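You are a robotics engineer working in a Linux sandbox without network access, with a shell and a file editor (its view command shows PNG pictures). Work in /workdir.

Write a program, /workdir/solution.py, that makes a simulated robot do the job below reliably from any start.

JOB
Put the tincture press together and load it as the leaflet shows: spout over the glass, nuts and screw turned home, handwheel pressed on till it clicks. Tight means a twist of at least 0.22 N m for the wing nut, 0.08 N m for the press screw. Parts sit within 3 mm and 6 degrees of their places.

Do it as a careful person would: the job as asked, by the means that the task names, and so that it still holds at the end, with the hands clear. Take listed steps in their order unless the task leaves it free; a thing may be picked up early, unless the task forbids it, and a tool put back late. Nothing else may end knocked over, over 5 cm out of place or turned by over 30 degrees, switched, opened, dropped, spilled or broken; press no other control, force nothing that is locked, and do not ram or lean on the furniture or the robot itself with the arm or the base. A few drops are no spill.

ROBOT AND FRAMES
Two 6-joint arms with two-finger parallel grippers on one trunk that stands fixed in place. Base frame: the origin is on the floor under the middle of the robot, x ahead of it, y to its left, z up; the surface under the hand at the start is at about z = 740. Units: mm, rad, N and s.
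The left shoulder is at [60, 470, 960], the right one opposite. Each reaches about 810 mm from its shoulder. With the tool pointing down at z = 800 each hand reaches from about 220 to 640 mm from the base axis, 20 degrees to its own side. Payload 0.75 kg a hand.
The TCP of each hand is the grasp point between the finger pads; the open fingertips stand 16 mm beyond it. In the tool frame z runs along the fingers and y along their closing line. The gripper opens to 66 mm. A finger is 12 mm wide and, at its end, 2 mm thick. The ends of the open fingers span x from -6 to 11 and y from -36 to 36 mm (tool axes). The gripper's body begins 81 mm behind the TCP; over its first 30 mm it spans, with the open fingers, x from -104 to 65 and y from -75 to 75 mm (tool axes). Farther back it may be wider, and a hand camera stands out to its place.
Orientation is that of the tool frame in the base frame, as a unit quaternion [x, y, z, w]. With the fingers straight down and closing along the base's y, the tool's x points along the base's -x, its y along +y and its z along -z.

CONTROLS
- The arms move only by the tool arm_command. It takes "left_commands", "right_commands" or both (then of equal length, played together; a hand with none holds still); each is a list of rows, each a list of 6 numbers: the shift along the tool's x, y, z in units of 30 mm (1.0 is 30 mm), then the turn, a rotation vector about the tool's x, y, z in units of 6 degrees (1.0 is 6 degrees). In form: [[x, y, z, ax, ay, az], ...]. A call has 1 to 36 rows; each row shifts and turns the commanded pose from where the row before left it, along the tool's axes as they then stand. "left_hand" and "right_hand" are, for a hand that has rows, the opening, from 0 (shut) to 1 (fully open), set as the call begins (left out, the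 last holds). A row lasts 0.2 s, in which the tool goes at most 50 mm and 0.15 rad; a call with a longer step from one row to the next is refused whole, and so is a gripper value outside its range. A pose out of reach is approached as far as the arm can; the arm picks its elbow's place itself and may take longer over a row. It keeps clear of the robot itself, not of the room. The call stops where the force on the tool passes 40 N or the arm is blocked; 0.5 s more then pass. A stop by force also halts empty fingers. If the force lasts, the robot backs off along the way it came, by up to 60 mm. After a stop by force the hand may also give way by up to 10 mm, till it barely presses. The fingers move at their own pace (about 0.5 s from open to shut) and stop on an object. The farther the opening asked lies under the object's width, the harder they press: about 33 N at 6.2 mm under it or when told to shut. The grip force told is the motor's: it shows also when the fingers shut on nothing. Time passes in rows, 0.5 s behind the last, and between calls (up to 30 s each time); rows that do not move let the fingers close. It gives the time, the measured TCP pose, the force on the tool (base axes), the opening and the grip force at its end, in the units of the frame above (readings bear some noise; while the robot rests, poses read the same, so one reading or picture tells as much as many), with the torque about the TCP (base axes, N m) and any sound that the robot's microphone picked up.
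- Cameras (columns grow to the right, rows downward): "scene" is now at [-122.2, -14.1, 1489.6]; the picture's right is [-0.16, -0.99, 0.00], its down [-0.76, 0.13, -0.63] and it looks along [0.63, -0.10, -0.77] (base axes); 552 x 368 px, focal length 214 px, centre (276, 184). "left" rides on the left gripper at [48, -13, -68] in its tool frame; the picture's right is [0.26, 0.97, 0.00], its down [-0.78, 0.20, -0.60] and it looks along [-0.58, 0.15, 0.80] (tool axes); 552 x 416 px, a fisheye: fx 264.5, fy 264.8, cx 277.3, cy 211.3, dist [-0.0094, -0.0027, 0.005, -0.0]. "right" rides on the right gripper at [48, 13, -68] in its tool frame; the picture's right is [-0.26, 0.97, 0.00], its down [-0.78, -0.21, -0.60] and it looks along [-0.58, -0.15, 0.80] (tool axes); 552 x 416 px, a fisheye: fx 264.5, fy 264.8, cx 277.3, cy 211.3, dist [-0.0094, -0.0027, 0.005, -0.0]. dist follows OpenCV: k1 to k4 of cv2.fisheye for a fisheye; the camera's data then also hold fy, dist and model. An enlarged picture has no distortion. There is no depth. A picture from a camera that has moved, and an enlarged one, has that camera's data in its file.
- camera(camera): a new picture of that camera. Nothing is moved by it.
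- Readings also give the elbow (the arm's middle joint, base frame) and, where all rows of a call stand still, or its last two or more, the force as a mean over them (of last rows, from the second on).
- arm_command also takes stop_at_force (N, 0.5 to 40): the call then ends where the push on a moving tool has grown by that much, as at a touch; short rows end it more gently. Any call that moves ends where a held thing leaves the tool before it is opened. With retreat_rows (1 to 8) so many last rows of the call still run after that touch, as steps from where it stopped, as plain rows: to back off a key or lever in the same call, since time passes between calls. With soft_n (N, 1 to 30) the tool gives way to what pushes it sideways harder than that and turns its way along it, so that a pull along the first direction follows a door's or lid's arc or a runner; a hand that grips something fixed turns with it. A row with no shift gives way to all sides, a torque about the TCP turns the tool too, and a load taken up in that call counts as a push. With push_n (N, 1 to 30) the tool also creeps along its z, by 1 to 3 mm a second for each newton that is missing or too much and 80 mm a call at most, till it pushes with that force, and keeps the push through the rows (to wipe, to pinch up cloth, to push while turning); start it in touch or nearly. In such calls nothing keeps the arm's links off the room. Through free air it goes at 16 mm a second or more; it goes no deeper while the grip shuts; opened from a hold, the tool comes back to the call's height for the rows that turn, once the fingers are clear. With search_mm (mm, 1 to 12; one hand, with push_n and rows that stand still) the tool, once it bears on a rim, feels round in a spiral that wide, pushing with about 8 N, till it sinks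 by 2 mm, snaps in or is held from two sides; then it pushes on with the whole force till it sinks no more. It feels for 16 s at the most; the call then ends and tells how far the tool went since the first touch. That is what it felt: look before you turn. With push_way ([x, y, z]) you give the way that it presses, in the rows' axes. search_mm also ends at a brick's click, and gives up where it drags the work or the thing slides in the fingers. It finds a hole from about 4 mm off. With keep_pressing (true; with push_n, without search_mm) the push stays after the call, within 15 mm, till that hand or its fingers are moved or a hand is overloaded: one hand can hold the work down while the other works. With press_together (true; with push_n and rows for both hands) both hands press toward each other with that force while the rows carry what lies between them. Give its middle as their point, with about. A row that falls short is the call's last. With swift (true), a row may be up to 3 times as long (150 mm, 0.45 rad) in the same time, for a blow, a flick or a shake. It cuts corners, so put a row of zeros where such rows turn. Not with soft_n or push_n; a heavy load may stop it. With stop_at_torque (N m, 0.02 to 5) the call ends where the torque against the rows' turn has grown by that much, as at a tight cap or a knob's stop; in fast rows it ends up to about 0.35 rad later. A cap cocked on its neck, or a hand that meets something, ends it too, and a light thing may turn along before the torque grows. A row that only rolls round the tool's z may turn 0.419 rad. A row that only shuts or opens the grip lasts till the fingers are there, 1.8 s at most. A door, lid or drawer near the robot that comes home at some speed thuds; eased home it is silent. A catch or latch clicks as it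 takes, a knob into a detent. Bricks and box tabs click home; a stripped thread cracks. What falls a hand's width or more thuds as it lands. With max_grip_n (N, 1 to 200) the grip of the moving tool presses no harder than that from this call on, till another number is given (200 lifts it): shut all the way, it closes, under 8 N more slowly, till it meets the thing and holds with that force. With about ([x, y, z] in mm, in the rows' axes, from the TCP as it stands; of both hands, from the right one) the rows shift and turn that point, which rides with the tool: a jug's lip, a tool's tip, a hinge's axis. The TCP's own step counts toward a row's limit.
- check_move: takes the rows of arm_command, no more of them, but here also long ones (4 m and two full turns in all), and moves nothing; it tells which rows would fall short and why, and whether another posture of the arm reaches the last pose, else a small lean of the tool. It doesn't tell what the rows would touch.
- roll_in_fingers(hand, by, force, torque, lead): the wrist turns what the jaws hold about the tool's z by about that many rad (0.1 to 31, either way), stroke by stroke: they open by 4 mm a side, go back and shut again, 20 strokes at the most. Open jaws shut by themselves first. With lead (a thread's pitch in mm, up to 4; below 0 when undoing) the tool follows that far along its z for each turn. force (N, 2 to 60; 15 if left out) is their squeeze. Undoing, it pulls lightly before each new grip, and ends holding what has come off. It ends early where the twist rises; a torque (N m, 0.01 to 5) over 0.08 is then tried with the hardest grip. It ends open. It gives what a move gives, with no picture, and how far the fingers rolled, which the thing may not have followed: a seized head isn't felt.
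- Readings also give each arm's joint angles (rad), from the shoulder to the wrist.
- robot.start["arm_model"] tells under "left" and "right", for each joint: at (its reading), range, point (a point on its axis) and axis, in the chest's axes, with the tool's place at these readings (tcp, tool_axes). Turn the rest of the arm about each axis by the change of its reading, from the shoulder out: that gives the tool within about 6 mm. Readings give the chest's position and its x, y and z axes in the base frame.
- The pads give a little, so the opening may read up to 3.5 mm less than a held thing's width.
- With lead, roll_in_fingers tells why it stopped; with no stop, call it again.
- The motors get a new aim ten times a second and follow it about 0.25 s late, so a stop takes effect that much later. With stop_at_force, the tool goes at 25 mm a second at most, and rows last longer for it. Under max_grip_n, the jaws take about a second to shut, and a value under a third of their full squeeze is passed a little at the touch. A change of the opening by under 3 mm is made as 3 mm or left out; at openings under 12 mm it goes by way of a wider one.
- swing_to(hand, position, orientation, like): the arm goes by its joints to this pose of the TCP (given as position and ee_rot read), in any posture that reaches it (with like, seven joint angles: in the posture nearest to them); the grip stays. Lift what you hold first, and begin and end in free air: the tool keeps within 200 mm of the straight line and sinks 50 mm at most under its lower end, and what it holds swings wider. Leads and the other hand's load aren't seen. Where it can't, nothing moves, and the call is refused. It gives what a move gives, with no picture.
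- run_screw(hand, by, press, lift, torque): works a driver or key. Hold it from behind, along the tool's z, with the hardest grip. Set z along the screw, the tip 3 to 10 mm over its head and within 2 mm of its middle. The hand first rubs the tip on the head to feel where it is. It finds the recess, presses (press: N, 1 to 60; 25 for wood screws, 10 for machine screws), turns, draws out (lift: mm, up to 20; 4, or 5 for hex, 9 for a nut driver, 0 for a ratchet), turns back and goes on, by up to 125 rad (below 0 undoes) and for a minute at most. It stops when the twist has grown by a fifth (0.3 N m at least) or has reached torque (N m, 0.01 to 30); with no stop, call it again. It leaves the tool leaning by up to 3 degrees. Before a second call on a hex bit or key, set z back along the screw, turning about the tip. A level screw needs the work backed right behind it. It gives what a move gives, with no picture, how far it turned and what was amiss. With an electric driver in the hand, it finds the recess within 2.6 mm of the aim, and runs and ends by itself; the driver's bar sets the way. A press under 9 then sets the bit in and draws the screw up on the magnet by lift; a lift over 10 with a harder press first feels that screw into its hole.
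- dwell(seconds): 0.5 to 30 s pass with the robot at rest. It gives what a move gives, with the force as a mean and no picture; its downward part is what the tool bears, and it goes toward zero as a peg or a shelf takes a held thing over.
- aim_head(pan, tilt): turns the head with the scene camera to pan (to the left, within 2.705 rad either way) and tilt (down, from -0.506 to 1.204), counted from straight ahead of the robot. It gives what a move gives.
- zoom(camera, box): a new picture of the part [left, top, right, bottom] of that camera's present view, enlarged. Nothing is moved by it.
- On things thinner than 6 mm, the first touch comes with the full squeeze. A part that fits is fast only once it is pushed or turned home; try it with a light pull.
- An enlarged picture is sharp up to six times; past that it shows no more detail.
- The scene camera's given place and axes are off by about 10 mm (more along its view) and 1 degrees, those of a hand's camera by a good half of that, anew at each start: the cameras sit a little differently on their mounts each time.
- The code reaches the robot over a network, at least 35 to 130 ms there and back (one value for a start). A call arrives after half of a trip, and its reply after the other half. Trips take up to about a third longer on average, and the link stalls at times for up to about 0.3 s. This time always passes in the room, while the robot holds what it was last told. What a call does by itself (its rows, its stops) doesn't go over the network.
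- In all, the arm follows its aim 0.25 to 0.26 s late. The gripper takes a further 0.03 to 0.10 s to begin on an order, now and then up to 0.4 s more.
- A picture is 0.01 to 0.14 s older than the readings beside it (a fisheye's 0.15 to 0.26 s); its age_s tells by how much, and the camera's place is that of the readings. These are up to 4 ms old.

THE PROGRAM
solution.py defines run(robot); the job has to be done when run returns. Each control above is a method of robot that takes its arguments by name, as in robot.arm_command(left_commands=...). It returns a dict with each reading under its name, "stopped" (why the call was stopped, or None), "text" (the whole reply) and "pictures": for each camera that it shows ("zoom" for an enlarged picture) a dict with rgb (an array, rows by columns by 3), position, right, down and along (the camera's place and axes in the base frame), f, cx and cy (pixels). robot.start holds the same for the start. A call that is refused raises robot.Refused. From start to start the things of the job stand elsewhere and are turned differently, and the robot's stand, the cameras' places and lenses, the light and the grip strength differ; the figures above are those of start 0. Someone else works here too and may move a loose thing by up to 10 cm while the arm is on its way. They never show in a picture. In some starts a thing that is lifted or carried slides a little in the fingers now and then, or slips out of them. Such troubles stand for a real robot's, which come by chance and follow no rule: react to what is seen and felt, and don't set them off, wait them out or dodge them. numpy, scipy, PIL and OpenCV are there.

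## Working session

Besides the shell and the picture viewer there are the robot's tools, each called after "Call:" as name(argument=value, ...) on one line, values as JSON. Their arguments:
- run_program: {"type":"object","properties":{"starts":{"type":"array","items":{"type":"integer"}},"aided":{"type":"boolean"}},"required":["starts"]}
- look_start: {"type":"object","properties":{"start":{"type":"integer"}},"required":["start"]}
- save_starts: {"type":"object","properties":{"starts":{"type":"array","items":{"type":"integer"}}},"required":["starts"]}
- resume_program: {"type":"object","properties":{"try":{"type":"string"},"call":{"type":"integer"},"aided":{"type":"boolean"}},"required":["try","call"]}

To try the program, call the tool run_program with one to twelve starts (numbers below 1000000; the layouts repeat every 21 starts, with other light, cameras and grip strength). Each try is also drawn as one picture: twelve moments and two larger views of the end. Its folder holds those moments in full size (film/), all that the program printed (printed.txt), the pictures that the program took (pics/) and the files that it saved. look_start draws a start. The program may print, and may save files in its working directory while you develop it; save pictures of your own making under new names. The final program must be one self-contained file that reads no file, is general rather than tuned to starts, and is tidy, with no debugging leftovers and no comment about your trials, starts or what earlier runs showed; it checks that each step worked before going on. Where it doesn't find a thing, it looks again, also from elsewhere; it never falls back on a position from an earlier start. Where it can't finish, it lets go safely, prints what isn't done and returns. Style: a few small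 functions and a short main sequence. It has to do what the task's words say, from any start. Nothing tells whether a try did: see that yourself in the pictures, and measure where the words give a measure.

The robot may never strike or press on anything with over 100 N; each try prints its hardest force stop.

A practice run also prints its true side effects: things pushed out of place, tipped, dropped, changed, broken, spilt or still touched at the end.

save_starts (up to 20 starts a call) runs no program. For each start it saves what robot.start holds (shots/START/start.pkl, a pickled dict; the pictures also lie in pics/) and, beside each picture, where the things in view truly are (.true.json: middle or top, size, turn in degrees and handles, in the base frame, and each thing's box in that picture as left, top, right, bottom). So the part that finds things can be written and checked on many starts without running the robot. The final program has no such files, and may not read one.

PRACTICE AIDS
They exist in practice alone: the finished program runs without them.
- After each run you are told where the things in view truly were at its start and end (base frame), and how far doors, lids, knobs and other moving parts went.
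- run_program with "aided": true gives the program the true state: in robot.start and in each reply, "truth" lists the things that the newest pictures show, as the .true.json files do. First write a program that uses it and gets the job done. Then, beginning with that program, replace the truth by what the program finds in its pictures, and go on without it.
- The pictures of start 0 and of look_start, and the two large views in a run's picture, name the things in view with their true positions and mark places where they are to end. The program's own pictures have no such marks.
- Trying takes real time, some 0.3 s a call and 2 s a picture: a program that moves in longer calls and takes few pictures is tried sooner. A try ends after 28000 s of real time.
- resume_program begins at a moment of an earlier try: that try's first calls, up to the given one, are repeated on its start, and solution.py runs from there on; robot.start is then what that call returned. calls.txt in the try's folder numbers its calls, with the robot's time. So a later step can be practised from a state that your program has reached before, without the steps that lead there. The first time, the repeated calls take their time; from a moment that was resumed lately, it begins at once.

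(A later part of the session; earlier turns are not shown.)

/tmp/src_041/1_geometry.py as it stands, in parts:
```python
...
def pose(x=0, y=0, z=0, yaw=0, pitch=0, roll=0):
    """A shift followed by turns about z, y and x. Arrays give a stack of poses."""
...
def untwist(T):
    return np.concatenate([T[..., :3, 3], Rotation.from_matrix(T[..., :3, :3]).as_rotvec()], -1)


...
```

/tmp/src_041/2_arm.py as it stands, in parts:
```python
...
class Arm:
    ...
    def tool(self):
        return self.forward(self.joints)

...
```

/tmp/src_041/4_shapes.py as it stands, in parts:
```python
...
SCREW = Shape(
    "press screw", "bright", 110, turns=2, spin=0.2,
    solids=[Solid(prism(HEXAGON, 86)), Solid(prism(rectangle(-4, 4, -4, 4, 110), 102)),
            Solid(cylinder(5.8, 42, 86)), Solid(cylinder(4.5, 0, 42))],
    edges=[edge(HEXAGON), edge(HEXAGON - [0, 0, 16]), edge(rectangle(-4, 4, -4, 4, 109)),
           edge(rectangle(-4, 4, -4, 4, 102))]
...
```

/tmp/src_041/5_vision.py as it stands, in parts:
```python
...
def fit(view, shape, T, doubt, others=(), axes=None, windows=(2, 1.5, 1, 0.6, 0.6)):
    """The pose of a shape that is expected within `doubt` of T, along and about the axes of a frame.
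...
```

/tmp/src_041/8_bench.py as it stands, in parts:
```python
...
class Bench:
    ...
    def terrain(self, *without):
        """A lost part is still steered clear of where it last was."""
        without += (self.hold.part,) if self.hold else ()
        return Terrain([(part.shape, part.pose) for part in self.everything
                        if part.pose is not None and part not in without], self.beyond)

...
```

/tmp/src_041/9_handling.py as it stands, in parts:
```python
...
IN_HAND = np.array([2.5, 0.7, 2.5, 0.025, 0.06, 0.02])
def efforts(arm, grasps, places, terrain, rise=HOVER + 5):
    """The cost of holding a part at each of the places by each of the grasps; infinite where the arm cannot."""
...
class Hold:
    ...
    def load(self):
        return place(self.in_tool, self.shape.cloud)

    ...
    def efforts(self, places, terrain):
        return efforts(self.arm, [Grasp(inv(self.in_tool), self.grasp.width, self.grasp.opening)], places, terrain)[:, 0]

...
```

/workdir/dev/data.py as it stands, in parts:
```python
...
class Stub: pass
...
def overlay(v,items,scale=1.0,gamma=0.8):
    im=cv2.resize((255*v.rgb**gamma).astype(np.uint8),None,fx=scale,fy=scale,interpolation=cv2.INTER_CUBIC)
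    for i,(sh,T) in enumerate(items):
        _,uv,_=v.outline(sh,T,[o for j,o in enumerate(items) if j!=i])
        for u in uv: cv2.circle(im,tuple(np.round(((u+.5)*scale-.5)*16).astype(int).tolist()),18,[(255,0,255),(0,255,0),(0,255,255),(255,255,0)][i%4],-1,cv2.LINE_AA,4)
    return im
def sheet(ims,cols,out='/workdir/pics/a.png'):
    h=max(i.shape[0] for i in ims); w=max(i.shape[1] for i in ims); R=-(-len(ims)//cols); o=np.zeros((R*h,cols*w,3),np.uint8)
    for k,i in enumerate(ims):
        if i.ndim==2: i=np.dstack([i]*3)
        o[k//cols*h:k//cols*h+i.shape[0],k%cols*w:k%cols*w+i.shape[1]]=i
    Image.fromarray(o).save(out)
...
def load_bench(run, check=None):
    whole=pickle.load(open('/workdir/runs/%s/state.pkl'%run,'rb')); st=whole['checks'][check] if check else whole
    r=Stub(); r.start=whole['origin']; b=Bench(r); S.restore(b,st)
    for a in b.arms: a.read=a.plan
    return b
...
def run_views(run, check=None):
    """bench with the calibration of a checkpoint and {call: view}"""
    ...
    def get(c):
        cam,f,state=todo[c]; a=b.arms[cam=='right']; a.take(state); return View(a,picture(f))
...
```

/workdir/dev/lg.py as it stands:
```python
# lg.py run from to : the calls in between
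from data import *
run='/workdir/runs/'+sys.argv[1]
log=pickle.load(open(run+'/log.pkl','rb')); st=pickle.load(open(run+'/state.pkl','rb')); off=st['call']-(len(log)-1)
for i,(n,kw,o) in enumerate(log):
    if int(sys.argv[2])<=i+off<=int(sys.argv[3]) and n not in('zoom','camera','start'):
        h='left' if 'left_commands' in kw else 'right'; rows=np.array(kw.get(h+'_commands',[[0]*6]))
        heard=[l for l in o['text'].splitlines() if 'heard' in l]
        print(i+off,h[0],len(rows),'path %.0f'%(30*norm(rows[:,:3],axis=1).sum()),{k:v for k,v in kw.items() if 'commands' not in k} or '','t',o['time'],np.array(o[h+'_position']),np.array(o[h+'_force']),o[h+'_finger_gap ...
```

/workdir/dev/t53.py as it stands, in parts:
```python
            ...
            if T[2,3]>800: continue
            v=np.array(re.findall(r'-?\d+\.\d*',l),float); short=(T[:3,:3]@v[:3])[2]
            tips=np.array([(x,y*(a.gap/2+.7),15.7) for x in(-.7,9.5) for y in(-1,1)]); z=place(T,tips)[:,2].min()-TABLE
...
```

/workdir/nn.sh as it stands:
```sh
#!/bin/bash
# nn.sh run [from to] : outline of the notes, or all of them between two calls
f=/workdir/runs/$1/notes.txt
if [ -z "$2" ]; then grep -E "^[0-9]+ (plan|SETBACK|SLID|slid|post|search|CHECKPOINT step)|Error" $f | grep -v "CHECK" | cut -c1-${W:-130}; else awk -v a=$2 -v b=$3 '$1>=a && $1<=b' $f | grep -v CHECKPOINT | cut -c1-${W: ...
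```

```bash
cd /workdir; c=$(grep "CHECKPOINT step11" runs/042_start48/notes.txt | cut -d' ' -f1); W=170 ./nn.sh 042_start48 $c $((c+50)); python3 dev/lg.py 042_start48 $c $((c+32)) | cut -c1-200
```

```text
779 measure wing nut left 0.66 [ -0.4   1.1   0.2  -0.1  -0.1 -14.2] [65.3 38.5 34.9 34.6 32.5]
779 SITS wing nut [1.1 1.3 0.4 0. ] 1.3
779 SITS wing nut [1.1 1.3 0.4 0. ] 1.3
779 SITS press screw [287.6 128.4   0.5   0. ] -132.4
779 plan press screw right [ 454.6 -147.4] goal [316.2 104.8 892.4] cost 7+10+0 tilt 0.60
783 measure press screw right 0.76 [-0.1  1.2  0.4  0.2 -0.   0.1] 
785 measure press screw right 0.78 [-0.8 -0.5  0.6 -0.2  0.6  0.6] 
786 at [0.4 0.2 2.2 0.4 0.2 0.2] [-3.8 -1.   1.4]
789 hand press screw 0.82 gap 20.9 [ 0.3  0.  -2.8 -2.   0.7 -0.8]
791 hand press screw 0.73 gap 20.9 [-0.4  0.  -2.  -1.9  2.5 -1. ]
792 measure base right 0.84 [-0.4  0.4  1.1 -0.2  0.2 -0.2] 
792 off [-0.2  2.1  6.6  0.8 -1.1  0.8]
797 hand press screw 0.71 gap 20.9 [-0.4  0.  -1.8 -2.   2.5 -1.2]
798 measure base right 0.87 [-0.1  0.1 -0.   0.  -0.  -0. ] 
798 off [ 0.2 -1.7 -1.2 -0.3  0.3 -0.2]
801 hand press screw 0.75 gap 20.9 [-0.2  0.1 -2.1 -2.   2.3 -1.3]
802 measure base right 0.91 [ 0.1 -0.1 -0.2 -0.  -0.   0. ] 
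802 off [-0.5 -0.2  2.2 -0.3  0.2  0.1]
803 depth 54.2 [-1.6 -0.4 56.1] [ 6.4 12.9  3. ]
804 depth 45.1 [-1.3  0.2 56.6] [ 5.7 10.2  5.2]
805 search [-3.  4. 54.] [ 0.1 -3.8  7.7] : [-1.1, 3.8, -2.8]
806 depth 43.0 [ 1.1  5.7 52.8] [ 1.4  0.3 14.7]
807 search [ 1.3  2.3 51.6] [3.8 2.8 9.7] : [-0.1, -3.2, -1.7]
808 depth 40.6 [-1.1 -0.5 51.2] [ 6.1  6.5 13.5]
809 search [-0.7 -7.1 50.1] [-1.6 -6.3  4.4] : [0.7, -6.4, -1.7]
810 depth 39.1 [-3.6  6.9 46.1] [ 3.9  5.  16.5]
811 search [-3.5  0.1 46.1] [-2.5 -6.6  3.9] : [-0.3, -6.8, -0.7]
812 depth 35.1 [-1.3  2.7 46.1] [ 4.7  7.6 11.8]
813 search [ 1.5  4.8 35.8] [0.2 1.3 0.5] : [3.0, 1.9, -9.3]
813 SETBACK the press screw does not go down
815 hand press screw 0.47 gap 20.9 [ 3.6  0.1 -0.8 -2.4  0.  -0.8]
818 depth 30.6 [-1.2  0.3 30.1] [-2.4 -1.4  0.5]
819 depth 19.1 [-0.4  0.7 19.2] [ 0.5 -0.4  1.3]
820 depth 8.2 [-3.9  7.4 15.8] [-2.5  0.   7.7]
821 search [  5.5  -9.9 -49.8] [2.5 1.3 1.7] : [9.1, -17.2, -65.6]
829 SITS press screw [299.  177.9   0.1   0. ] -181.9
829 plan press screw right [ 459.6 -156.9] goal [316.5 105.7 893.1] cost 7+11+0 tilt 0.60
780 r 3 path 0 {'max_grip_n': 200, 'right_hand': 0.6666666666666666} t 1919.0 [ 278.4 -470.3 1081.4] [1.5 0.5 0.3] 43.6  
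781 l 16 path 468  t 1922.9 [ 288.5  470.  1082.1] [ 3.3 -1.3  2.1] 40.0  
782 r 19 path 573  t 1927.5 [ 455.7 -154.3  893.7] [-0.3 -0.6  1.7] 43.6  
784 r 9 path 27  t 1930.3 [ 458.  -156.7  878.8] [-0.7 -0.8  2.9] 43.6  
786 r 5 path 28  t 1932.3 [ 457.1 -155.3  848.8] [-3.8 -1.   1.4] 43.6  
787 r 3 path 0 {'max_grip_n': 200, 'right_hand': 0.0} t 1933.9 [ 457.1 -155.2  848.8] [-2.5 -1.3  1.5] 20.9  
788 r 10 path 63  t 1936.5 [ 458.6 -155.5  892.6] [ 0.9 -0.2 -4.4] 20.9  
790 r 17 path 471  t 1941.5 [ 314.5   93.5 1047. ] [ 7.2 12.4  2.4] 20.9  
793 r 9 path 32  t 1945.0 [ 317.9   93.7 1041. ] [ 7.9 12.2  2.6] 20.9  
794 r 10 path 39  t 1947.6 [ 314.9   96.  1038.7] [ 4.9 10.   1.3] 20.9  
795 r 10 path 39  t 1950.2 [ 317.6   94.5 1039.6] [ 7.5 14.2  2.3] 20.9  
796 r 10 path 39  t 1952.9 [ 317.1   94.5 1039.5] [6.1 8.4 0.4] 20.9  
799 r 10 path 38  t 1956.7 [ 317.4   94.2 1039.9] [ 6.3 10.2  1.3] 20.9  
800 r 10 path 38  t 1959.3 [ 315.4   94.3 1041. ] [ 7.9 13.4  3.1] 20.9  
803 r 6 path 9  t 1962.5 [ 314.5   94.4 1033.3] [ 6.4 12.9  3. ] 20.9  
804 r 5 path 9  t 1964.1 [ 314.3   94.7 1033.1] [ 5.7 10.2  5.2] 20.9  
805 r 5 path 0 {'push_n': 6, 'push_way': [-0.5493010114020503, 0.033924337277354936, 0.8349356491448773], 'search_mm': 5} t 1981.3 [ 313.6   99.  1030. ] [ 0.1 -3.8  7.7] 20.9  
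806 r 7 path 16  t 1983.3 [ 314.5  104.  1029.7] [ 1.4  0.3 14.7] 20.9  
807 r 5 path 0 {'push_n': 6, 'push_way': [-0.5575209731123005, 0.030930124149724448, 0.8295864583996034], 'search_mm': 5} t 2000.1 [ 314.4  100.4 1028. ] [3.8 2.8 9.7] 20.9  
808 r 7 path 15  t 2002.2 [ 313.   100.  1027.7] [ 6.1  6.5 13.5] 20.9  
809 r 5 path 0 {'push_n': 6, 'push_way': [-0.551871096485293, 0.039918753741825075, 0.8329734605399025], 'search_mm': 5} t 2019.0 [ 313.6   93.5 1026.4] [-1.6 -6.3  4.4] 20.9  
810 r 8 path 22  t 2021.2 [ 310.7  104.1 1023.7] [ 3.9  5.  16.5] 20.9  
811 r 5 path 0 {'push_n': 6, 'push_way': [-0.5535514679803685, 0.03670300763581933, 0.8320058061860295], 'search_mm': 5} t 2038.0 [ 310.    97.5 1023.6] [-2.5 -6.6  3.9] 20.9  
```

```bash
cd /workdir; cat dev/mv.py; cd dev; python3 mv.py 042_start48:789,797,801,802,815,829 2>&1 | tail -3
```

```text
# mv.py run:call,call run:call ... : pictures of several runs
from data import *
ims=[]; H=int(os.environ.get('H',300))
for arg in sys.argv[1:]:
    run,cs=arg.split(':'); b,get=run_views(run)
    for c in map(int,cs.split(',')):
        k=max(k for k in get.calls if k<=c); im=(255*get(k).rgb**float(os.environ.get('G',.8))).astype(np.uint8)
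        im=im[:,(im.shape[1]-im.shape[0])//2:][:,:im.shape[0]] if os.environ.get('SQ','1')=='1' else im
        im=cv2.resize(im,None,fx=H/im.shape[0],fy=H/im.shape[0],interpolation=cv2.INTER_AREA); cv2.putText(im,'%s %d'%(run.split('start')[1],k),(4,16),0,.55,(255,255,0),1); ims.append(im)
sheet(ims,int(os.environ.get('C',5)))
```

View /workdir/pics/a.png

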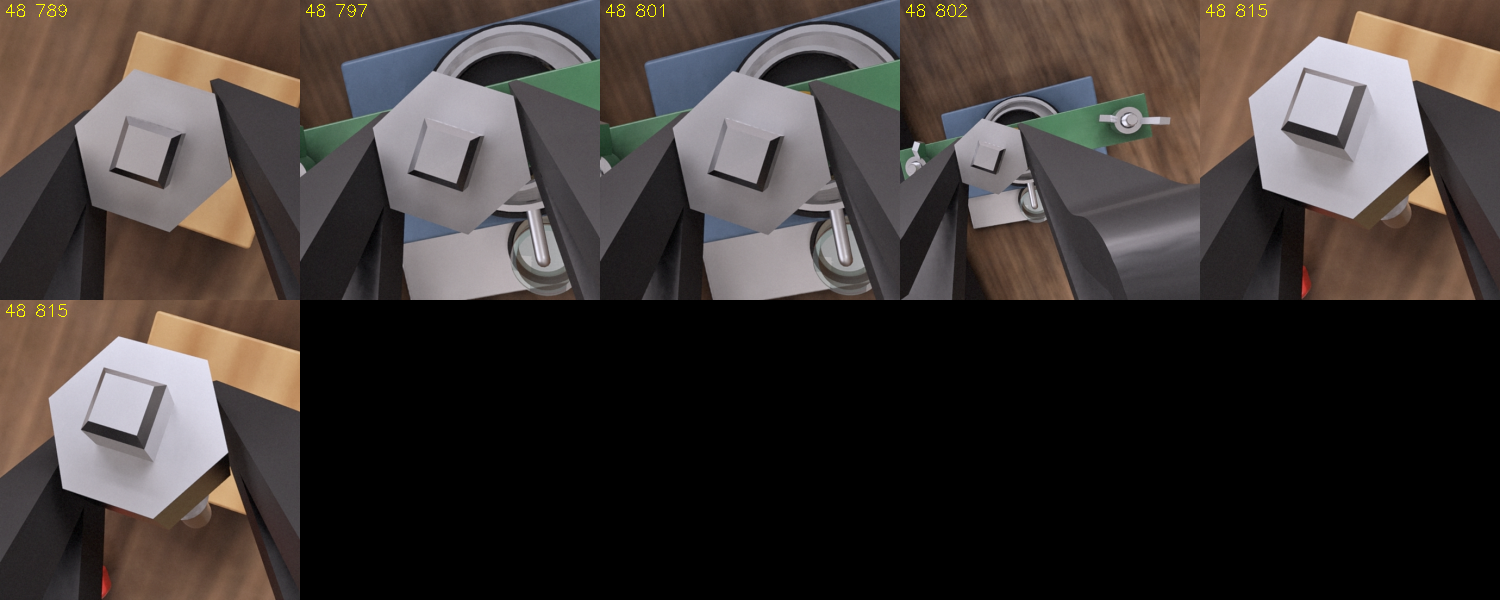

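```bash
cd /workdir; cat > dev/t55.py <<'E'
from data import *
import re
name=sys.argv[1]
for d in sorted(glob.glob('/workdir/runs/04[0-9]_start*')):
    run=os.path.basename(d); w=pickle.load(open(d+'/state.pkl','rb')); st=w['checks'].get(name+' held')
    if not st: continue
    a,p,g,T,o=st['hold']; b=load_bench(run,name+' held'); eye=(inv(T)@b.arms[a].camera)[:3,3]
    N=[l for l in open(d+'/notes.txt').read().splitlines() if l[0].isdigit() and int(l.split()[0])>=st['call']-1]
    k=next((i for i,l in enumerate(N) if 'SITS' in l and i>3 or 'SETBACK' in l),len(N)); N=N[:k+1]
    hands=[l for l in N if ' hand ' in l]; v=np.array(re.findall(r'-?\d+\.\d*',hands[-1]),float)
    print(run[:3],run[9:],'tilt %5.2f'%(np.arcsin(g['tool'][2,0])),'eye off axis %3.0f'%norm(eye[:2]),'sup',v[0],v[2:].round(1),'searches',[re.sub(r'\s+',' ',l.split(':')[-1]) for l in N if 'search' in l][:3],'SETBACK' in N[-1])
E
cd dev; python3 t55.py "press screw"
```

```text
040 42 tilt -0.00 eye off axis  50 sup 0.78 [-1.7 -0.1 -1.1 -0.4  0.4 -0. ] searches [] False
040 44 tilt -0.40 eye off axis  65 sup 0.67 [-1.5 -0.5 -1.8 -0.1 -0.3  0.4] searches [' [-0.3, -0.5, -0.7]'] False
040 46 tilt -0.60 eye off axis  84 sup 0.88 [-1.2 -0.2 -3.6 -0.9 -0.   0.4] searches [] False
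040 47 tilt  0.20 eye off axis  29 sup 0.8 [ 1.7  0.1 -0.3 -0.2  0.4 -0. ] searches [' [-0.3, -0.4, -0.9]'] False
040 49 tilt  0.80 eye off axis  30 sup 0.8 [ 2.6 -0.3 -0.9 -1.2  0.1 -0.6] searches [] False
040 52 tilt -0.20 eye off axis  59 sup 0.73 [-0.2 -0.6  0.1 -0.6  0.2  0.5] searches [] FalseTraceback (most recent call last):
  File "/workdir/dev/t55.py", line 8, in <module>
    N=[l for l in open(d+'/notes.txt').read().splitlines() if l[0].isdigit() and int(l.split()[0])>=st['call']-1]
                                                              ~^^^
IndexError: string index out of range
```

```bash
cd /workdir; W=170 ./nn.sh 042_start50 520 575
```

```text
522 hand bundle 0.66 gap 53.5 [ 2.4 -0.6 -0.1 -0.3  0.2  0.3]
524 hand bundle 0.34 gap 53.5 [ 4.9 -1.6 -1.3 -0.2  0.3  0.3]
525 measure base right 0.90 [-0.1 -0.6  1.2 -0.1  0.1  0.1] 
525 off [-3.9 -1.1  2.8 -0.9 -0.1  0.2]
530 hand bundle 0.34 gap 53.5 [ 2.7 -1.3  0.5 -0.1  0.2  0.3]
531 measure base right 0.85 [-0.3  0.1 -0.1  0.   0.1 -0. ] 
531 off [ 0.6  0.3  4.1  0.7  0.  -0.1]
536 hand bundle 0.49 gap 53.5 [ 2.2 -0.5 -0.2 -0.2  0.3  0.3]
537 measure base right 0.84 [ 0.2 -0.1  0.  -0.   0.   0. ] 
537 off [ 1.2 -0.6 -0.  -0.  -0.1 -0.2]
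538 depth 48.0 [ 0.3  0.1 48.7] [1.1 1.2 1.6]
539 depth 39.5 [ 0.6  0.3 40.8] [1.3 0.8 2.7]
543 measure base right 0.86 [ 1.6 -0.9  1.8 -0.1 -0.2  0. ] 
544 measure bundle right 0.93 [ 0.5 -4.8 15.5  0.4 -0.2  0. ] 
544 SITS bundle [ 4.9 15.5  0.5  0. ] 15.5
548 measure base left 0.84 [-1.9  1.4 -2.5 -0.1  0.   0.1] 
549 measure bundle left 0.88 [-0.2 -0.3  0.2  0.  -0.   0. ] 
549 measure bundle left 0.90 [-0.1 -0.1  0.4  0.  -0.   0. ] 
549 SITS bundle [ 5.3 16.1  0.5  0. ] 16.1
549 SETBACK the bundle did not go into its place
554 SITS bundle [ 5.3 16.1  0.5  0. ] 16.1
556 measure base left 0.81 [-0.2 -0.4 -0.9 -0.  -0.1 -0.1] 
557 measure bundle left 0.95 [ 3.3  2.2  0.1 -0.   0.  -0. ] 
557 measure bundle left 0.95 [ 0.1  0.1 -0.1 -0.   0.  -0. ] 
557 SITS bundle [ 4.7 16.1  0.5  0. ] 16.1
557 SETBACK no hand can take the bundle there
559 SITS bundle [ 4.7 16.1  0.5  0. ] 16.1
562 measure base right 0.81 [ 0.2 -0.3  1.3  0.2  0.3 -0.1] 
563 measure bundle right 0.90 [-3.8  2.6  1.4 -0.   0.  -0. ] 
563 measure bundle right 0.90 [ 0.1  0.   0.4  0.   0.  -0. ] 
563 SITS bundle [ 0.5 17.9  0.5  0. ] 17.9
563 SETBACK no hand can take the bundle there
568 SITS bundle [ 0.5 17.9  0.5  0. ] 17.9
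571 measure base left 0.85 [-0.2  0.4 -0.7 -0.2 -0.2  0.2] 
572 measure bundle left 0.93 [-0.1  0.1  1.   0.1  0.  -0. ] 
572 measure bundle left 0.93 [-0.7 -0.  -0.7  0.1 -0.  -0. ] 
572 SITS bundle [ 1.1 18.2  0.7  0. ] 18.2
572 SETBACK no hand can take the bundle there
```

```bash
cd /workdir/dev; sed -i 's/if l\[0\].isdigit()/if l[:1].isdigit()/' t55.py; python3 t55.py "press screw" | tail -13; for p in glass pan sleeve; do echo $p; python3 t55.py $p | grep -v "\[\] False"; done
```

```text
040 52 tilt -0.20 eye off axis  59 sup 0.73 [-0.2 -0.6  0.1 -0.6  0.2  0.5] searches [] False
040 53 tilt -0.00 eye off axis  53 sup 0.84 [-0.7 -0.2 -1.3 -0.9 -0.   0.3] searches [] False
040 54 tilt -0.00 eye off axis  50 sup 0.82 [ 0.2 -0.1 -1.   0.8  0.   0.7] searches [] False
040 59 tilt  0.60 eye off axis  14 sup 0.69 [-0.3 -0.5 -0.2 -0.   0.7  0.3] searches [] False
042 43 tilt  0.60 eye off axis  16 sup 0.77 [ 1.5 -0.5 -2.  -1.  -0.4 -0.7] searches [] False
042 45 tilt -0.40 eye off axis  74 sup 0.78 [-0.8  0.4 -0.2  0.5 -0.6 -0.1] searches [] False
042 48 tilt  0.60 eye off axis  14 sup 0.75 [-0.2  0.1 -2.1 -2.   2.3 -1.3] searches [' [-1.1, 3.8, -2.8]', ' [-0.1, -3.2, -1.7]', ' [0.7, -6.4, -1.7]'] True
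042 51 tilt -0.20 eye off axis  63 sup 0.74 [ 1.3  0.5  0.1 -0.3  1.  -1.9] searches [' [-0.5, -0.3, -1.1]'] False
042 55 tilt -0.80 eye off axis  87 sup 0.89 [-1.3  0.3 -2.8  0.1 -1.2 -0.6] searches [' [-0.9, -0.6, -3.6]'] False
042 57 tilt -0.00 eye off axis  49 sup 0.87 [ 1.1 -0.4 -0.6 -0.9  0.3  0. ] searches [] False
042 60 tilt -0.00 eye off axis  49 sup 0.74 [ 1.1  0.   1.5 -0.4 -0.  -0.4] searches [] False
042 62 tilt -0.00 eye off axis  42 sup 0.78 [-0.4 -0.1 -1.3  0.1  0.3  1. ] searches [] False
042 79 tilt -0.20 eye off axis  63 sup 0.5 [ 0.6 -0.5 -2.3 -0.4 -0.1  0.7] searches [' [-0.3, -0.1, -1.1]'] False
glass
pan
042 62 tilt -0.20 eye off axis  58 sup 0.52 [ 1.7 -0.3  0.  -0.2 -0.5  0.1] searches [] True
sleeve
040 47 tilt -0.50 eye off axis  81 sup 0.86 [-1.   0.9  1.3  2.6 -1.1 -0.1] searches [' [-0.9, 0.3, -8.2]'] False
040 53 tilt  0.50 eye off axis  24 sup 0.65 [-2.1 -1.2 -2.  -0.5 -1.2 -0.4] searches [] True
```

```bash
cd /workdir; W=150 ./nn.sh 042_start51 318 380 | grep -v "measure base"; echo; W=150 ./nn.sh 042_start57 268 330| grep -v "measure base"; echo;  W=150 ./nn.sh 042_start62 312 375| grep -v "measure base"
```

```text
320 hand glass 0.82 gap 41.0 [ 3.   0.6 -2.9 -0.1 -2.8 -0.5]
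322 hand glass 0.77 gap 41.0 [ 3.   0.7 -3.2 -0.9 -3.1 -1. ]
323 off [ 3.  -0.  18.4  0.1 -1.4 -0.6]
326 hand glass 0.63 gap 40.6 [ 3.2  0.8 -3.6 -2.1 -5.  -1.7]
327 off [ 1.3 -0.8 -0.6 -1.9 -1.7 -0. ]
332 hand glass 0.59 gap 40.6 [ 3.3  0.9 -3.8 -3.4 -6.4 -2.5]
333 off [ 1.8 -1.  -0.2 -1.2 -1.7 -0.2]
335 hand glass 0.77 gap 40.6 [ 2.9  0.8 -3.  -2.4 -1.9 -2. ]
336 off [-0.1  3.8 -0.5  4.6  0.8  0.1]
338 depth -2.5 [ 1.8 -0.2  2.1] [-6.1 -8.2 14.4]
343 measure glass right 0.88 [-1.7 -0.9  1.  -0.1  0.2 -0. ] 
343 SITS glass [1.  3.2 0.6 0. ] 3.2
346 measure glass right 0.79 [ 0.7  0.6  0.5  0.2  0.  -0. ] 
346 measure glass right 0.79 [ 0.   0.1  0.   0.1 -0.  -0. ] 
346 SITS glass [1.  3.8 0.9 0. ] 3.8
346 SETBACK the glass did not go into its place
351 SITS glass [1.  3.8 0.9 0. ] 3.8
354 measure glass right 0.62 [ 0.2 -1.1  0.4 -0.2  0.1 -0. ] 
354 measure glass right 0.62 [-0.1 -0.1 -0.  -0.1  0.1 -0. ] 
354 SITS glass [1.9 4.1 0.5 0. ] 4.1
354 plan glass right [ 382.  -209.6] goal [ 380.9 -208.3  747.8] cost 3+3+0 tilt 0.01
357 measure glass right 0.59 [-0.6 -0.5 -0.5 -0.1  0.2 -0. ] 
360 measure glass right 0.58 [-0.4 -0.   0.4  0.3 -0.1  0. ] 
361 at [-0.3 -0.4  0.5 -0.1  0.1 -0.1] [0.7 0.  2.7]
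364 hand glass 0.67 gap 41.0 [-0.3  0.   1.2 -1.4 -6.1  0.2]
366 hand glass 0.69 gap 41.0 [-0.3  0.   1.1 -1.6 -6.   0.3]
367 off [-1.2  0.6 13.7 -0.2  0.5 -0.2]
371 hand glass 0.74 gap 41.0 [-0.3 -0.   1.1 -1.4 -6.1  0.4]
372 off [ 0.2  0.6 -0.1  0.1 -0.4  0. ]
373 depth -2.5 [-0.2 -0.4 -0.6] [-0.3 -1.2  5. ]
378 measure glass right 0.87 [-0.6  0.8  0.9  0.1  0.2 -0. ] 
378 SITS glass [0.7 0.2 0.1 0. ] 0.2
378 SITS glass [0.7 0.2 0.1 0. ] 0.2
378 SITS pan [198.6  51.    0.3  94.9] -55.0
378 plan pan right [ 338.9 -318. ] goal [ 383.5 -124.7  796.5] cost 3+7+0 tilt 0.20

268 off [-7.7  1.   5.1  1.1  0.4  1.6]
273 hand pan 0.73 gap 2.3 [ 5.7 -0.3 -3.1 -3.4  0.7 -4. ]
274 off [ 2.  -0.1  0.9 -0.1 -0.3  2.3]
279 hand pan 0.73 gap 2.3 [ 6.6 -0.2 -4.2 -4.4  0.9 -4.9]
280 off [-0.3  0.7 -0.8  0.7 -0.2  1. ]
282 hand pan 0.81 gap 2.3 [ 7.5 -0.6 -5.1 -5.4  0.8 -6. ]
283 off [-0.6 -0.5  0.3  0.3  0.2  1.6]
287 depth -2.5 [ 0.2  0.1 -0.9] [ 2.4 -1.1  1.9]
292 measure pan left 0.82 [-0.4  0.7  1.  -0.1  0.  -9.5] 
292 SITS pan [0.9 0.  0.3 9.7] 0.0
295 measure pan left 0.85 [ 0.1 -1.1  1.  -0.1  0.  -1.1] 
295 measure pan left 0.85 [-0.  -0.   0.  -0.1  0.1 -0. ] 
295 SITS pan [ 0.3  1.   0.4 10.8] 1.0
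295 SETBACK the pan did not go into its place
300 SITS pan [ 0.3  1.   0.4 10.8] 1.0
304 measure pan right 0.75 [ 0.3 -0.5  0.1  0.1 -0.  -0. ] 
304 measure pan right 0.80 [ 0.   0.  -0.   0.1 -0.  -0.8] 
304 SITS pan [ 0.7  1.   0.2 11.6] 1.0
304 plan pan right [ 396.  -108.7] goal [ 396.2 -108.   796.1] cost 8+10+0 tilt 0.60
307 measure pan right 0.92 [ 0.6  0.   0.1  0.1 -0.1  0.2] 
309 measure pan right 0.97 [-0.9 -0.2 -0.4  0.3 -0.   0.8] 
310 at [ 2.1 -0.6  0.9  0.1 -0.1 -0.1] [1.4 0.8 2.9]
313 hand pan 0.96 gap 3.2 [-1.5 -0.1 -1.   0.   0.4 -1.5]
315 hand pan 0.94 gap 3.2 [-2.5  0.2 -1.5  0.8  0.  -2.8]
316 off [ 0.8 -2.4 10.2 -0.8 -0.1  1.4]
319 hand pan 0.88 gap 3.2 [-1.7 -0.3 -0.7 -0.1  0.1 -1.8]
320 off [-0.4 -0.2 -0.3 -0.1 -0.  -1.2]
325 hand pan 0.96 gap 3.2 [-2.2  0.  -0.9  0.4  0.1 -2.3]
326 off [ 0.5  1.1  0.9 -0.1 -0.1  0.7]
328 hand pan 0.88 gap 3.2 [-1.5 -0.4 -0.3 -0.4  0.1 -1.6]
329 off [ 0.1  0.3 -0.5 -0.  -0.2 -0.9]
330 depth -2.5 [2.3 2.  0.5] [-5.6 -5.3  2.7]

314 measure glass right 0.81 [-1.2  0.8  0.5  0.3  0.3  0. ] 
314 SITS glass [1.  0.2 0.6 0. ] 0.2
314 SITS glass [1.  0.2 0.6 0. ] 0.2
314 SITS pan [341.4  52.3   0.4  42.2] -56.3
314 plan pan left [520.2 217.7] goal [359.9 -84.  796.9] cost 2+13+0 tilt 0.20
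318 measure pan left 0.74 [-1.1  1.3 -1.9 -0.1  0.   0.8] 
321 measure pan left 0.70 [ 0.  -0.5 -0.5 -0.2 -0.  -1.2] 
322 at [ 0.1 -1.8  1.6  0.1  0.1 -0.1] [-8.2  2.7  2.7]
325 hand pan 0.40 gap 3.1 [ 1.  -0.2 -2.7 -0.1 -0.2  0.3]
325 SETBACK the pan is not in the hand as it should be
327 hand pan 0.44 gap 3.1 [ 0.6 -0.1 -2.   0.2 -0.4  0.6]
333 measure pan left 0.65 [-0.   1.8  0.4  0.   0.1 -0.4] 
338 SITS pan [348.4  54.3   0.4  78. ] -58.3
338 plan pan left [520.2 225.5] goal [359.9 -84.  796.9] cost 2+13+0 tilt 0.20
341 measure pan left 0.74 [ 0.   0.2  0.1 -0.1  0.  -0.9] 
344 measure pan left 0.86 [ 0.1 -0.3 -0.3 -0.2 -0.1  0.5] 
345 at [-0.3 -0.5 -0.6  0.1  0.2  0.4] [-0.6  0.7  2.9]
348 hand pan 0.64 gap 3.1 [ 0.9  0.  -0.   0.1 -0.4  0.5]
350 hand pan 0.56 gap 3.1 [ 0.7  0.2  0.3  0.2 -0.5  0.7]
351 off [-3.2 -0.8  9.7  0.2  0.2 -0.6]
353 hand pan 0.52 gap 3.1 [ 1.7 -0.3  0.  -0.2 -0.5  0.1]
354 off [ 0.8 -0.2 -1.8  0.3  0.2  0.5]
355 depth -2.5 [-0.6 -1.6  0.8] [-2.1  2.8  4.9]
360 measure pan left 0.36 [-3.9  5.1  3.1 -0.2 -0.1  1.4] 
360 SETBACK the pan is not where it was
369 measure pan right 0.98 [ 1.2  1.2  0.4 -0.   0.  -1.2] 
369 measure pan right 0.98 [-0.  0.  0. -0.  0. -0.] 
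369 SITS pan [1.4 1.1 0.2 1. ] 1.1
369 SITS pan [1.4 1.1 0.2 1. ] 1.1
369 SITS disc [228.9  55.3   0.1   0. ] -59.3
369 plan disc right [ 402.2 -308.4] goal [359.4 -83.6 800.1] cost 0+16+0 tilt 0.00
371 measure disc right 0.87 [-1.3 -1.  -0.2  0.1 -0.   0. ] 
374 measure disc right 0.86 [ 0.  -0.  -0.1  0.  -0.   0. ] 
375 at [-0.8 -0.1  0.3  0.3 -0.1  0.4] [0.7 0.8 1.8]
```

```bash
cd /workdir/dev; cat > t56.py <<'E'
from data import *
for run in sys.argv[1:]:
    b=load_bench(run,'step11'); part=b.screw; t=b.terrain(part); goals=b.base.pose@pose(z=part.drop)@part.seats
    tilt=np.array([np.arcsin(g.tool[2,0]) for g in SCREW.grasps]).round(2)
    for arm in b.arms:
        c=efforts(arm,SCREW.grasps,np.concatenate([[part.pose],goals]),t); tot=c[0]+c[1:].min(0)
        if np.isfinite(tot.min()): print(run,arm.name,{float(k):round(float(min(tot[tilt==k].min(),999))) for k in np.unique(tilt)})
E
python3 t56.py 042_start48 042_start43 040_start59 040_start49 040_start47 042_start55
cat > t57.py <<'E'
from data import *
b,get=run_views('042_start48','press screw held'); h=b.hold; arm=h.arm; ims=[]
for c in (789,797,815):
    v=get(c); pads=v.tool@pose(z=8); T0=v.tool@inv(h.grasp.tool)
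    for sw in (0,-.3,.3):
        T,s=fit(v,SCREW,pads@pose(pitch=sw)@inv(pads)@T0,3*IN_HAND,axes=pads); print(c,sw,round(s,2),untwist(inv(v.tool)@T@h.grasp.tool)*DEG)
        if c==815: ims.append(overlay(v,[(SCREW,T)],0.8))
    T,s=fit(v,SCREW,T0,IN_HAND*[1,1,1,0,0,0],axes=pads); print(c,'frozen',round(s,2),untwist(inv(v.tool)@T@h.grasp.tool)*DEG)
    if c==797: ims.append(overlay(v,[(SCREW,T)],0.8))
sheet(ims,4)
E
python3 t57.py
```

```text
042_start48 left {-0.8: 34, -0.6: 999, -0.4: 999, -0.2: 999, -0.0: 999, 0.2: 999, 0.4: 999, 0.6: 999, 0.8: 999}
042_start48 right {-0.8: 19, -0.6: 18, -0.4: 999, -0.2: 999, -0.0: 999, 0.2: 999, 0.4: 999, 0.6: 17, 0.8: 19}
042_start43 right {-0.8: 19, -0.6: 16, -0.4: 999, -0.2: 999, -0.0: 999, 0.2: 999, 0.4: 999, 0.6: 16, 0.8: 19}
040_start59 right {-0.8: 19, -0.6: 16, -0.4: 999, -0.2: 999, -0.0: 999, 0.2: 999, 0.4: 999, 0.6: 16, 0.8: 19}
040_start49 right {-0.8: 21, -0.6: 29, -0.4: 999, -0.2: 999, -0.0: 999, 0.2: 999, 0.4: 999, 0.6: 23, 0.8: 20}
040_start47 right {-0.8: 19, -0.6: 14, -0.4: 9, -0.2: 5, -0.0: 5, 0.2: 5, 0.4: 9, 0.6: 14, 0.8: 19}
042_start55 right {-0.8: 20, -0.6: 21, -0.4: 999, -0.2: 999, -0.0: 999, 0.2: 999, 0.4: 999, 0.6: 22, 0.8: 20}
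789 0 0.75 [-0.19  0.07 -2.06 -1.98  2.45 -1.37]
789 -0.3 0.74 [ 0.42 -0.05 -2.93  0.44 -4.23  0.88]
789 0.3 0.75 [-0.24  0.06 -1.99 -1.92  2.61 -1.43]
789 frozen 0.67 [-0.02 -0.08 -2.38 -0.19  0.    0.27]
797 0 0.76 [ 0.05 -0.01 -2.63 -1.66  0.82 -0.47]
797 -0.3 0.67 [ 0.2  -0.06 -2.9  -3.25 -1.35 -0.95]
797 0.3 0.7 [-0.51 -0.04 -1.75 -1.88  2.96 -0.85]
797 frozen 0.65 [-0.15 -0.12 -2.34 -0.32  0.    0.46]
815 0 0.56 [ 10.61   0.2  -10.71  -0.52 -11.46  -0.08]
815 -0.3 0.7 [ 11.2    0.32 -11.41   0.74 -14.     0.72]
815 0.3 0.21 [ 2.01 -1.89  9.45 -1.42  1.57 -4.19]
815 frozen 0.23 [ 2.83  1.34  1.43  0.55 -0.   -0.8 ]
```

View /workdir/pics/a.png

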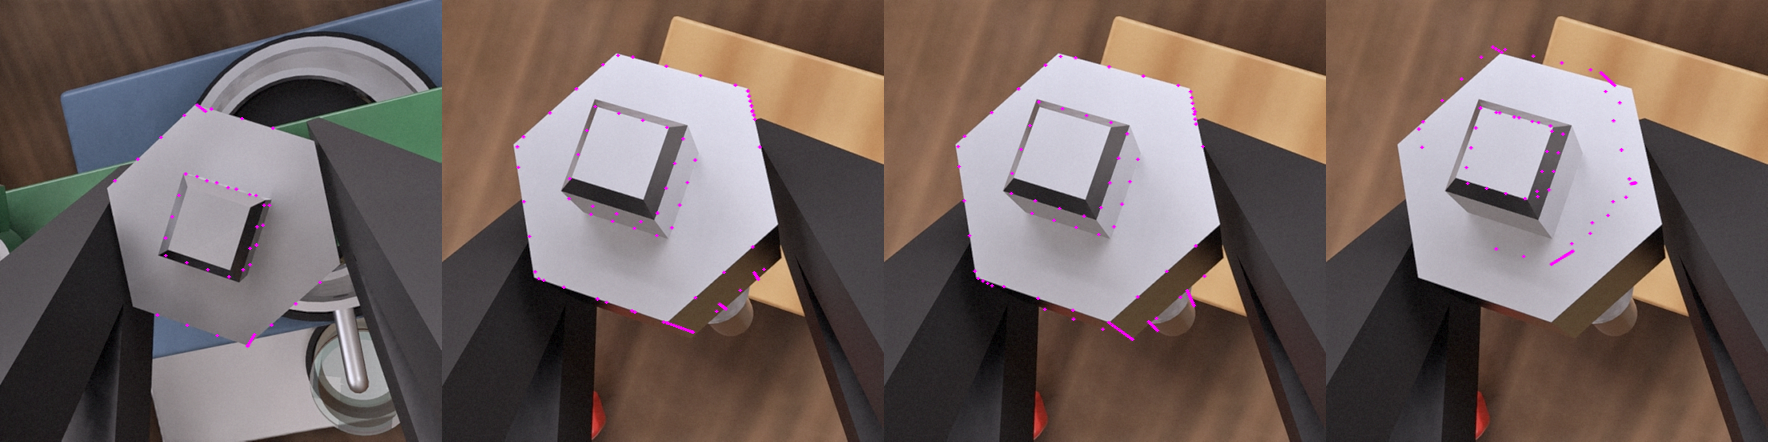

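```bash
cd /workdir; cat > dev/t58.py <<'E'
import pickle,glob,os,re,sys
for d in sorted(glob.glob('/workdir/runs/%s_start*'%sys.argv[1])):
    try: L=pickle.load(open(d+'/log.pkl','rb')); N=open(d+'/notes.txt').read().splitlines(); off=pickle.load(open(d+'/state.pkl','rb'))['call']-(len(L)-1)
    except Exception as e: continue
    ev=[]
    for i,(n,kw,o) in enumerate(L):
        t=o.get('text','')
        if 'left the tool' in t or ('heard' in t and ('thud' in t or 'crack' in t)) or 'out of reach' in t or 'blocked' in t:
            h='left' if 'left_commands' in kw else 'right'
            pl=[l for l in N if re.match(r'\d+ (plan|slide) ',l) and int(l.split()[0])<=i+off]
            ev.append('%d %s z%.0f %s'%(i+off,' '.join(pl[-1].split()[1:4])[5:] if pl else '?',o[h+'_position'][2],[w for w in ('left the tool','thud','crack','out of reach','blocked') if w in t]))
    print(d.split('/')[-1],len(L),ev)
E
python3 dev/t58.py 042; python3 - <<'E'
import glob,re
for f in sorted(glob.glob('/workdir/runs/0[34][0-9]_start*/notes.txt')):
    N=open(f).read().splitlines(); seq=[]; name=''
    for l in N:
        w=l.split()
        if len(w)<2: continue
        if w[1]=='hand': name=w[2]
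        if w[1]=='search': seq.append(re.sub(r'\s+',' ',l.split(':')[-1]))
        elif w[1]!='depth':
            if len(seq)>1: print(f.split('/')[3],name,seq[:4],'FAIL' if 'SETBACK' in l else '')
            seq=[]
E
```

```text
042_start43 886 ["240 wing nut z763 ['left the tool']"]
042_start45 959 []
042_start48 930 ["200 wing nut z763 ['left the tool']", "241 wing nut z762 ['left the tool']", "277 wing nut z884 ['left the tool']"]
042_start50 632 ["216 wing nut z750 ['left the tool']", "319 sleeve left z875 ['blocked']"]
042_start51 1019 []
042_start55 995 ["224 wing nut z755 ['left the tool']", "260 wing nut z754 ['left the tool']"]
042_start57 891 ["204 wing nut z876 ['left the tool']"]
042_start60 885 ["148 wing nut z764 ['left the tool']"]
042_start62 915 ["191 wing nut z760 ['left the tool']", "235 wing nut z762 ['left the tool']"]
042_start79 984 ["172 wing nut z768 ['left the tool']"]
035_start34 press [' [3.9, -1.4, -2.1]', ' [-1.7, 5.4, -2.6]', ' [-3.4, -9.7, -42.8]'] 
040_start49 wing [' [1.8, -1.1, -9.1]', ' [-0.1, -1.2, -1.7]'] 
040_start53 sleeve [' [4.3, 2.1, 0.1]', ' [2.2, 5.1, 0.2]', ' [3.0, 3.9, 0.7]', ' [2.3, -9.2, 1.0]'] FAIL
040_start53 handwheel [' [-2.3, -5.4, -0.1]', ' [-0.6, -11.8, -7.8]'] 
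040_start59 crossbar [' [-2.7, 1.0, -9.1]', ' [1.1, 2.0, -11.0]'] 
042_start48 press [' [-1.1, 3.8, -2.8]', ' [-0.1, -3.2, -1.7]', ' [0.7, -6.4, -1.7]', ' [-0.3, -6.8, -0.7]'] FAIL
```

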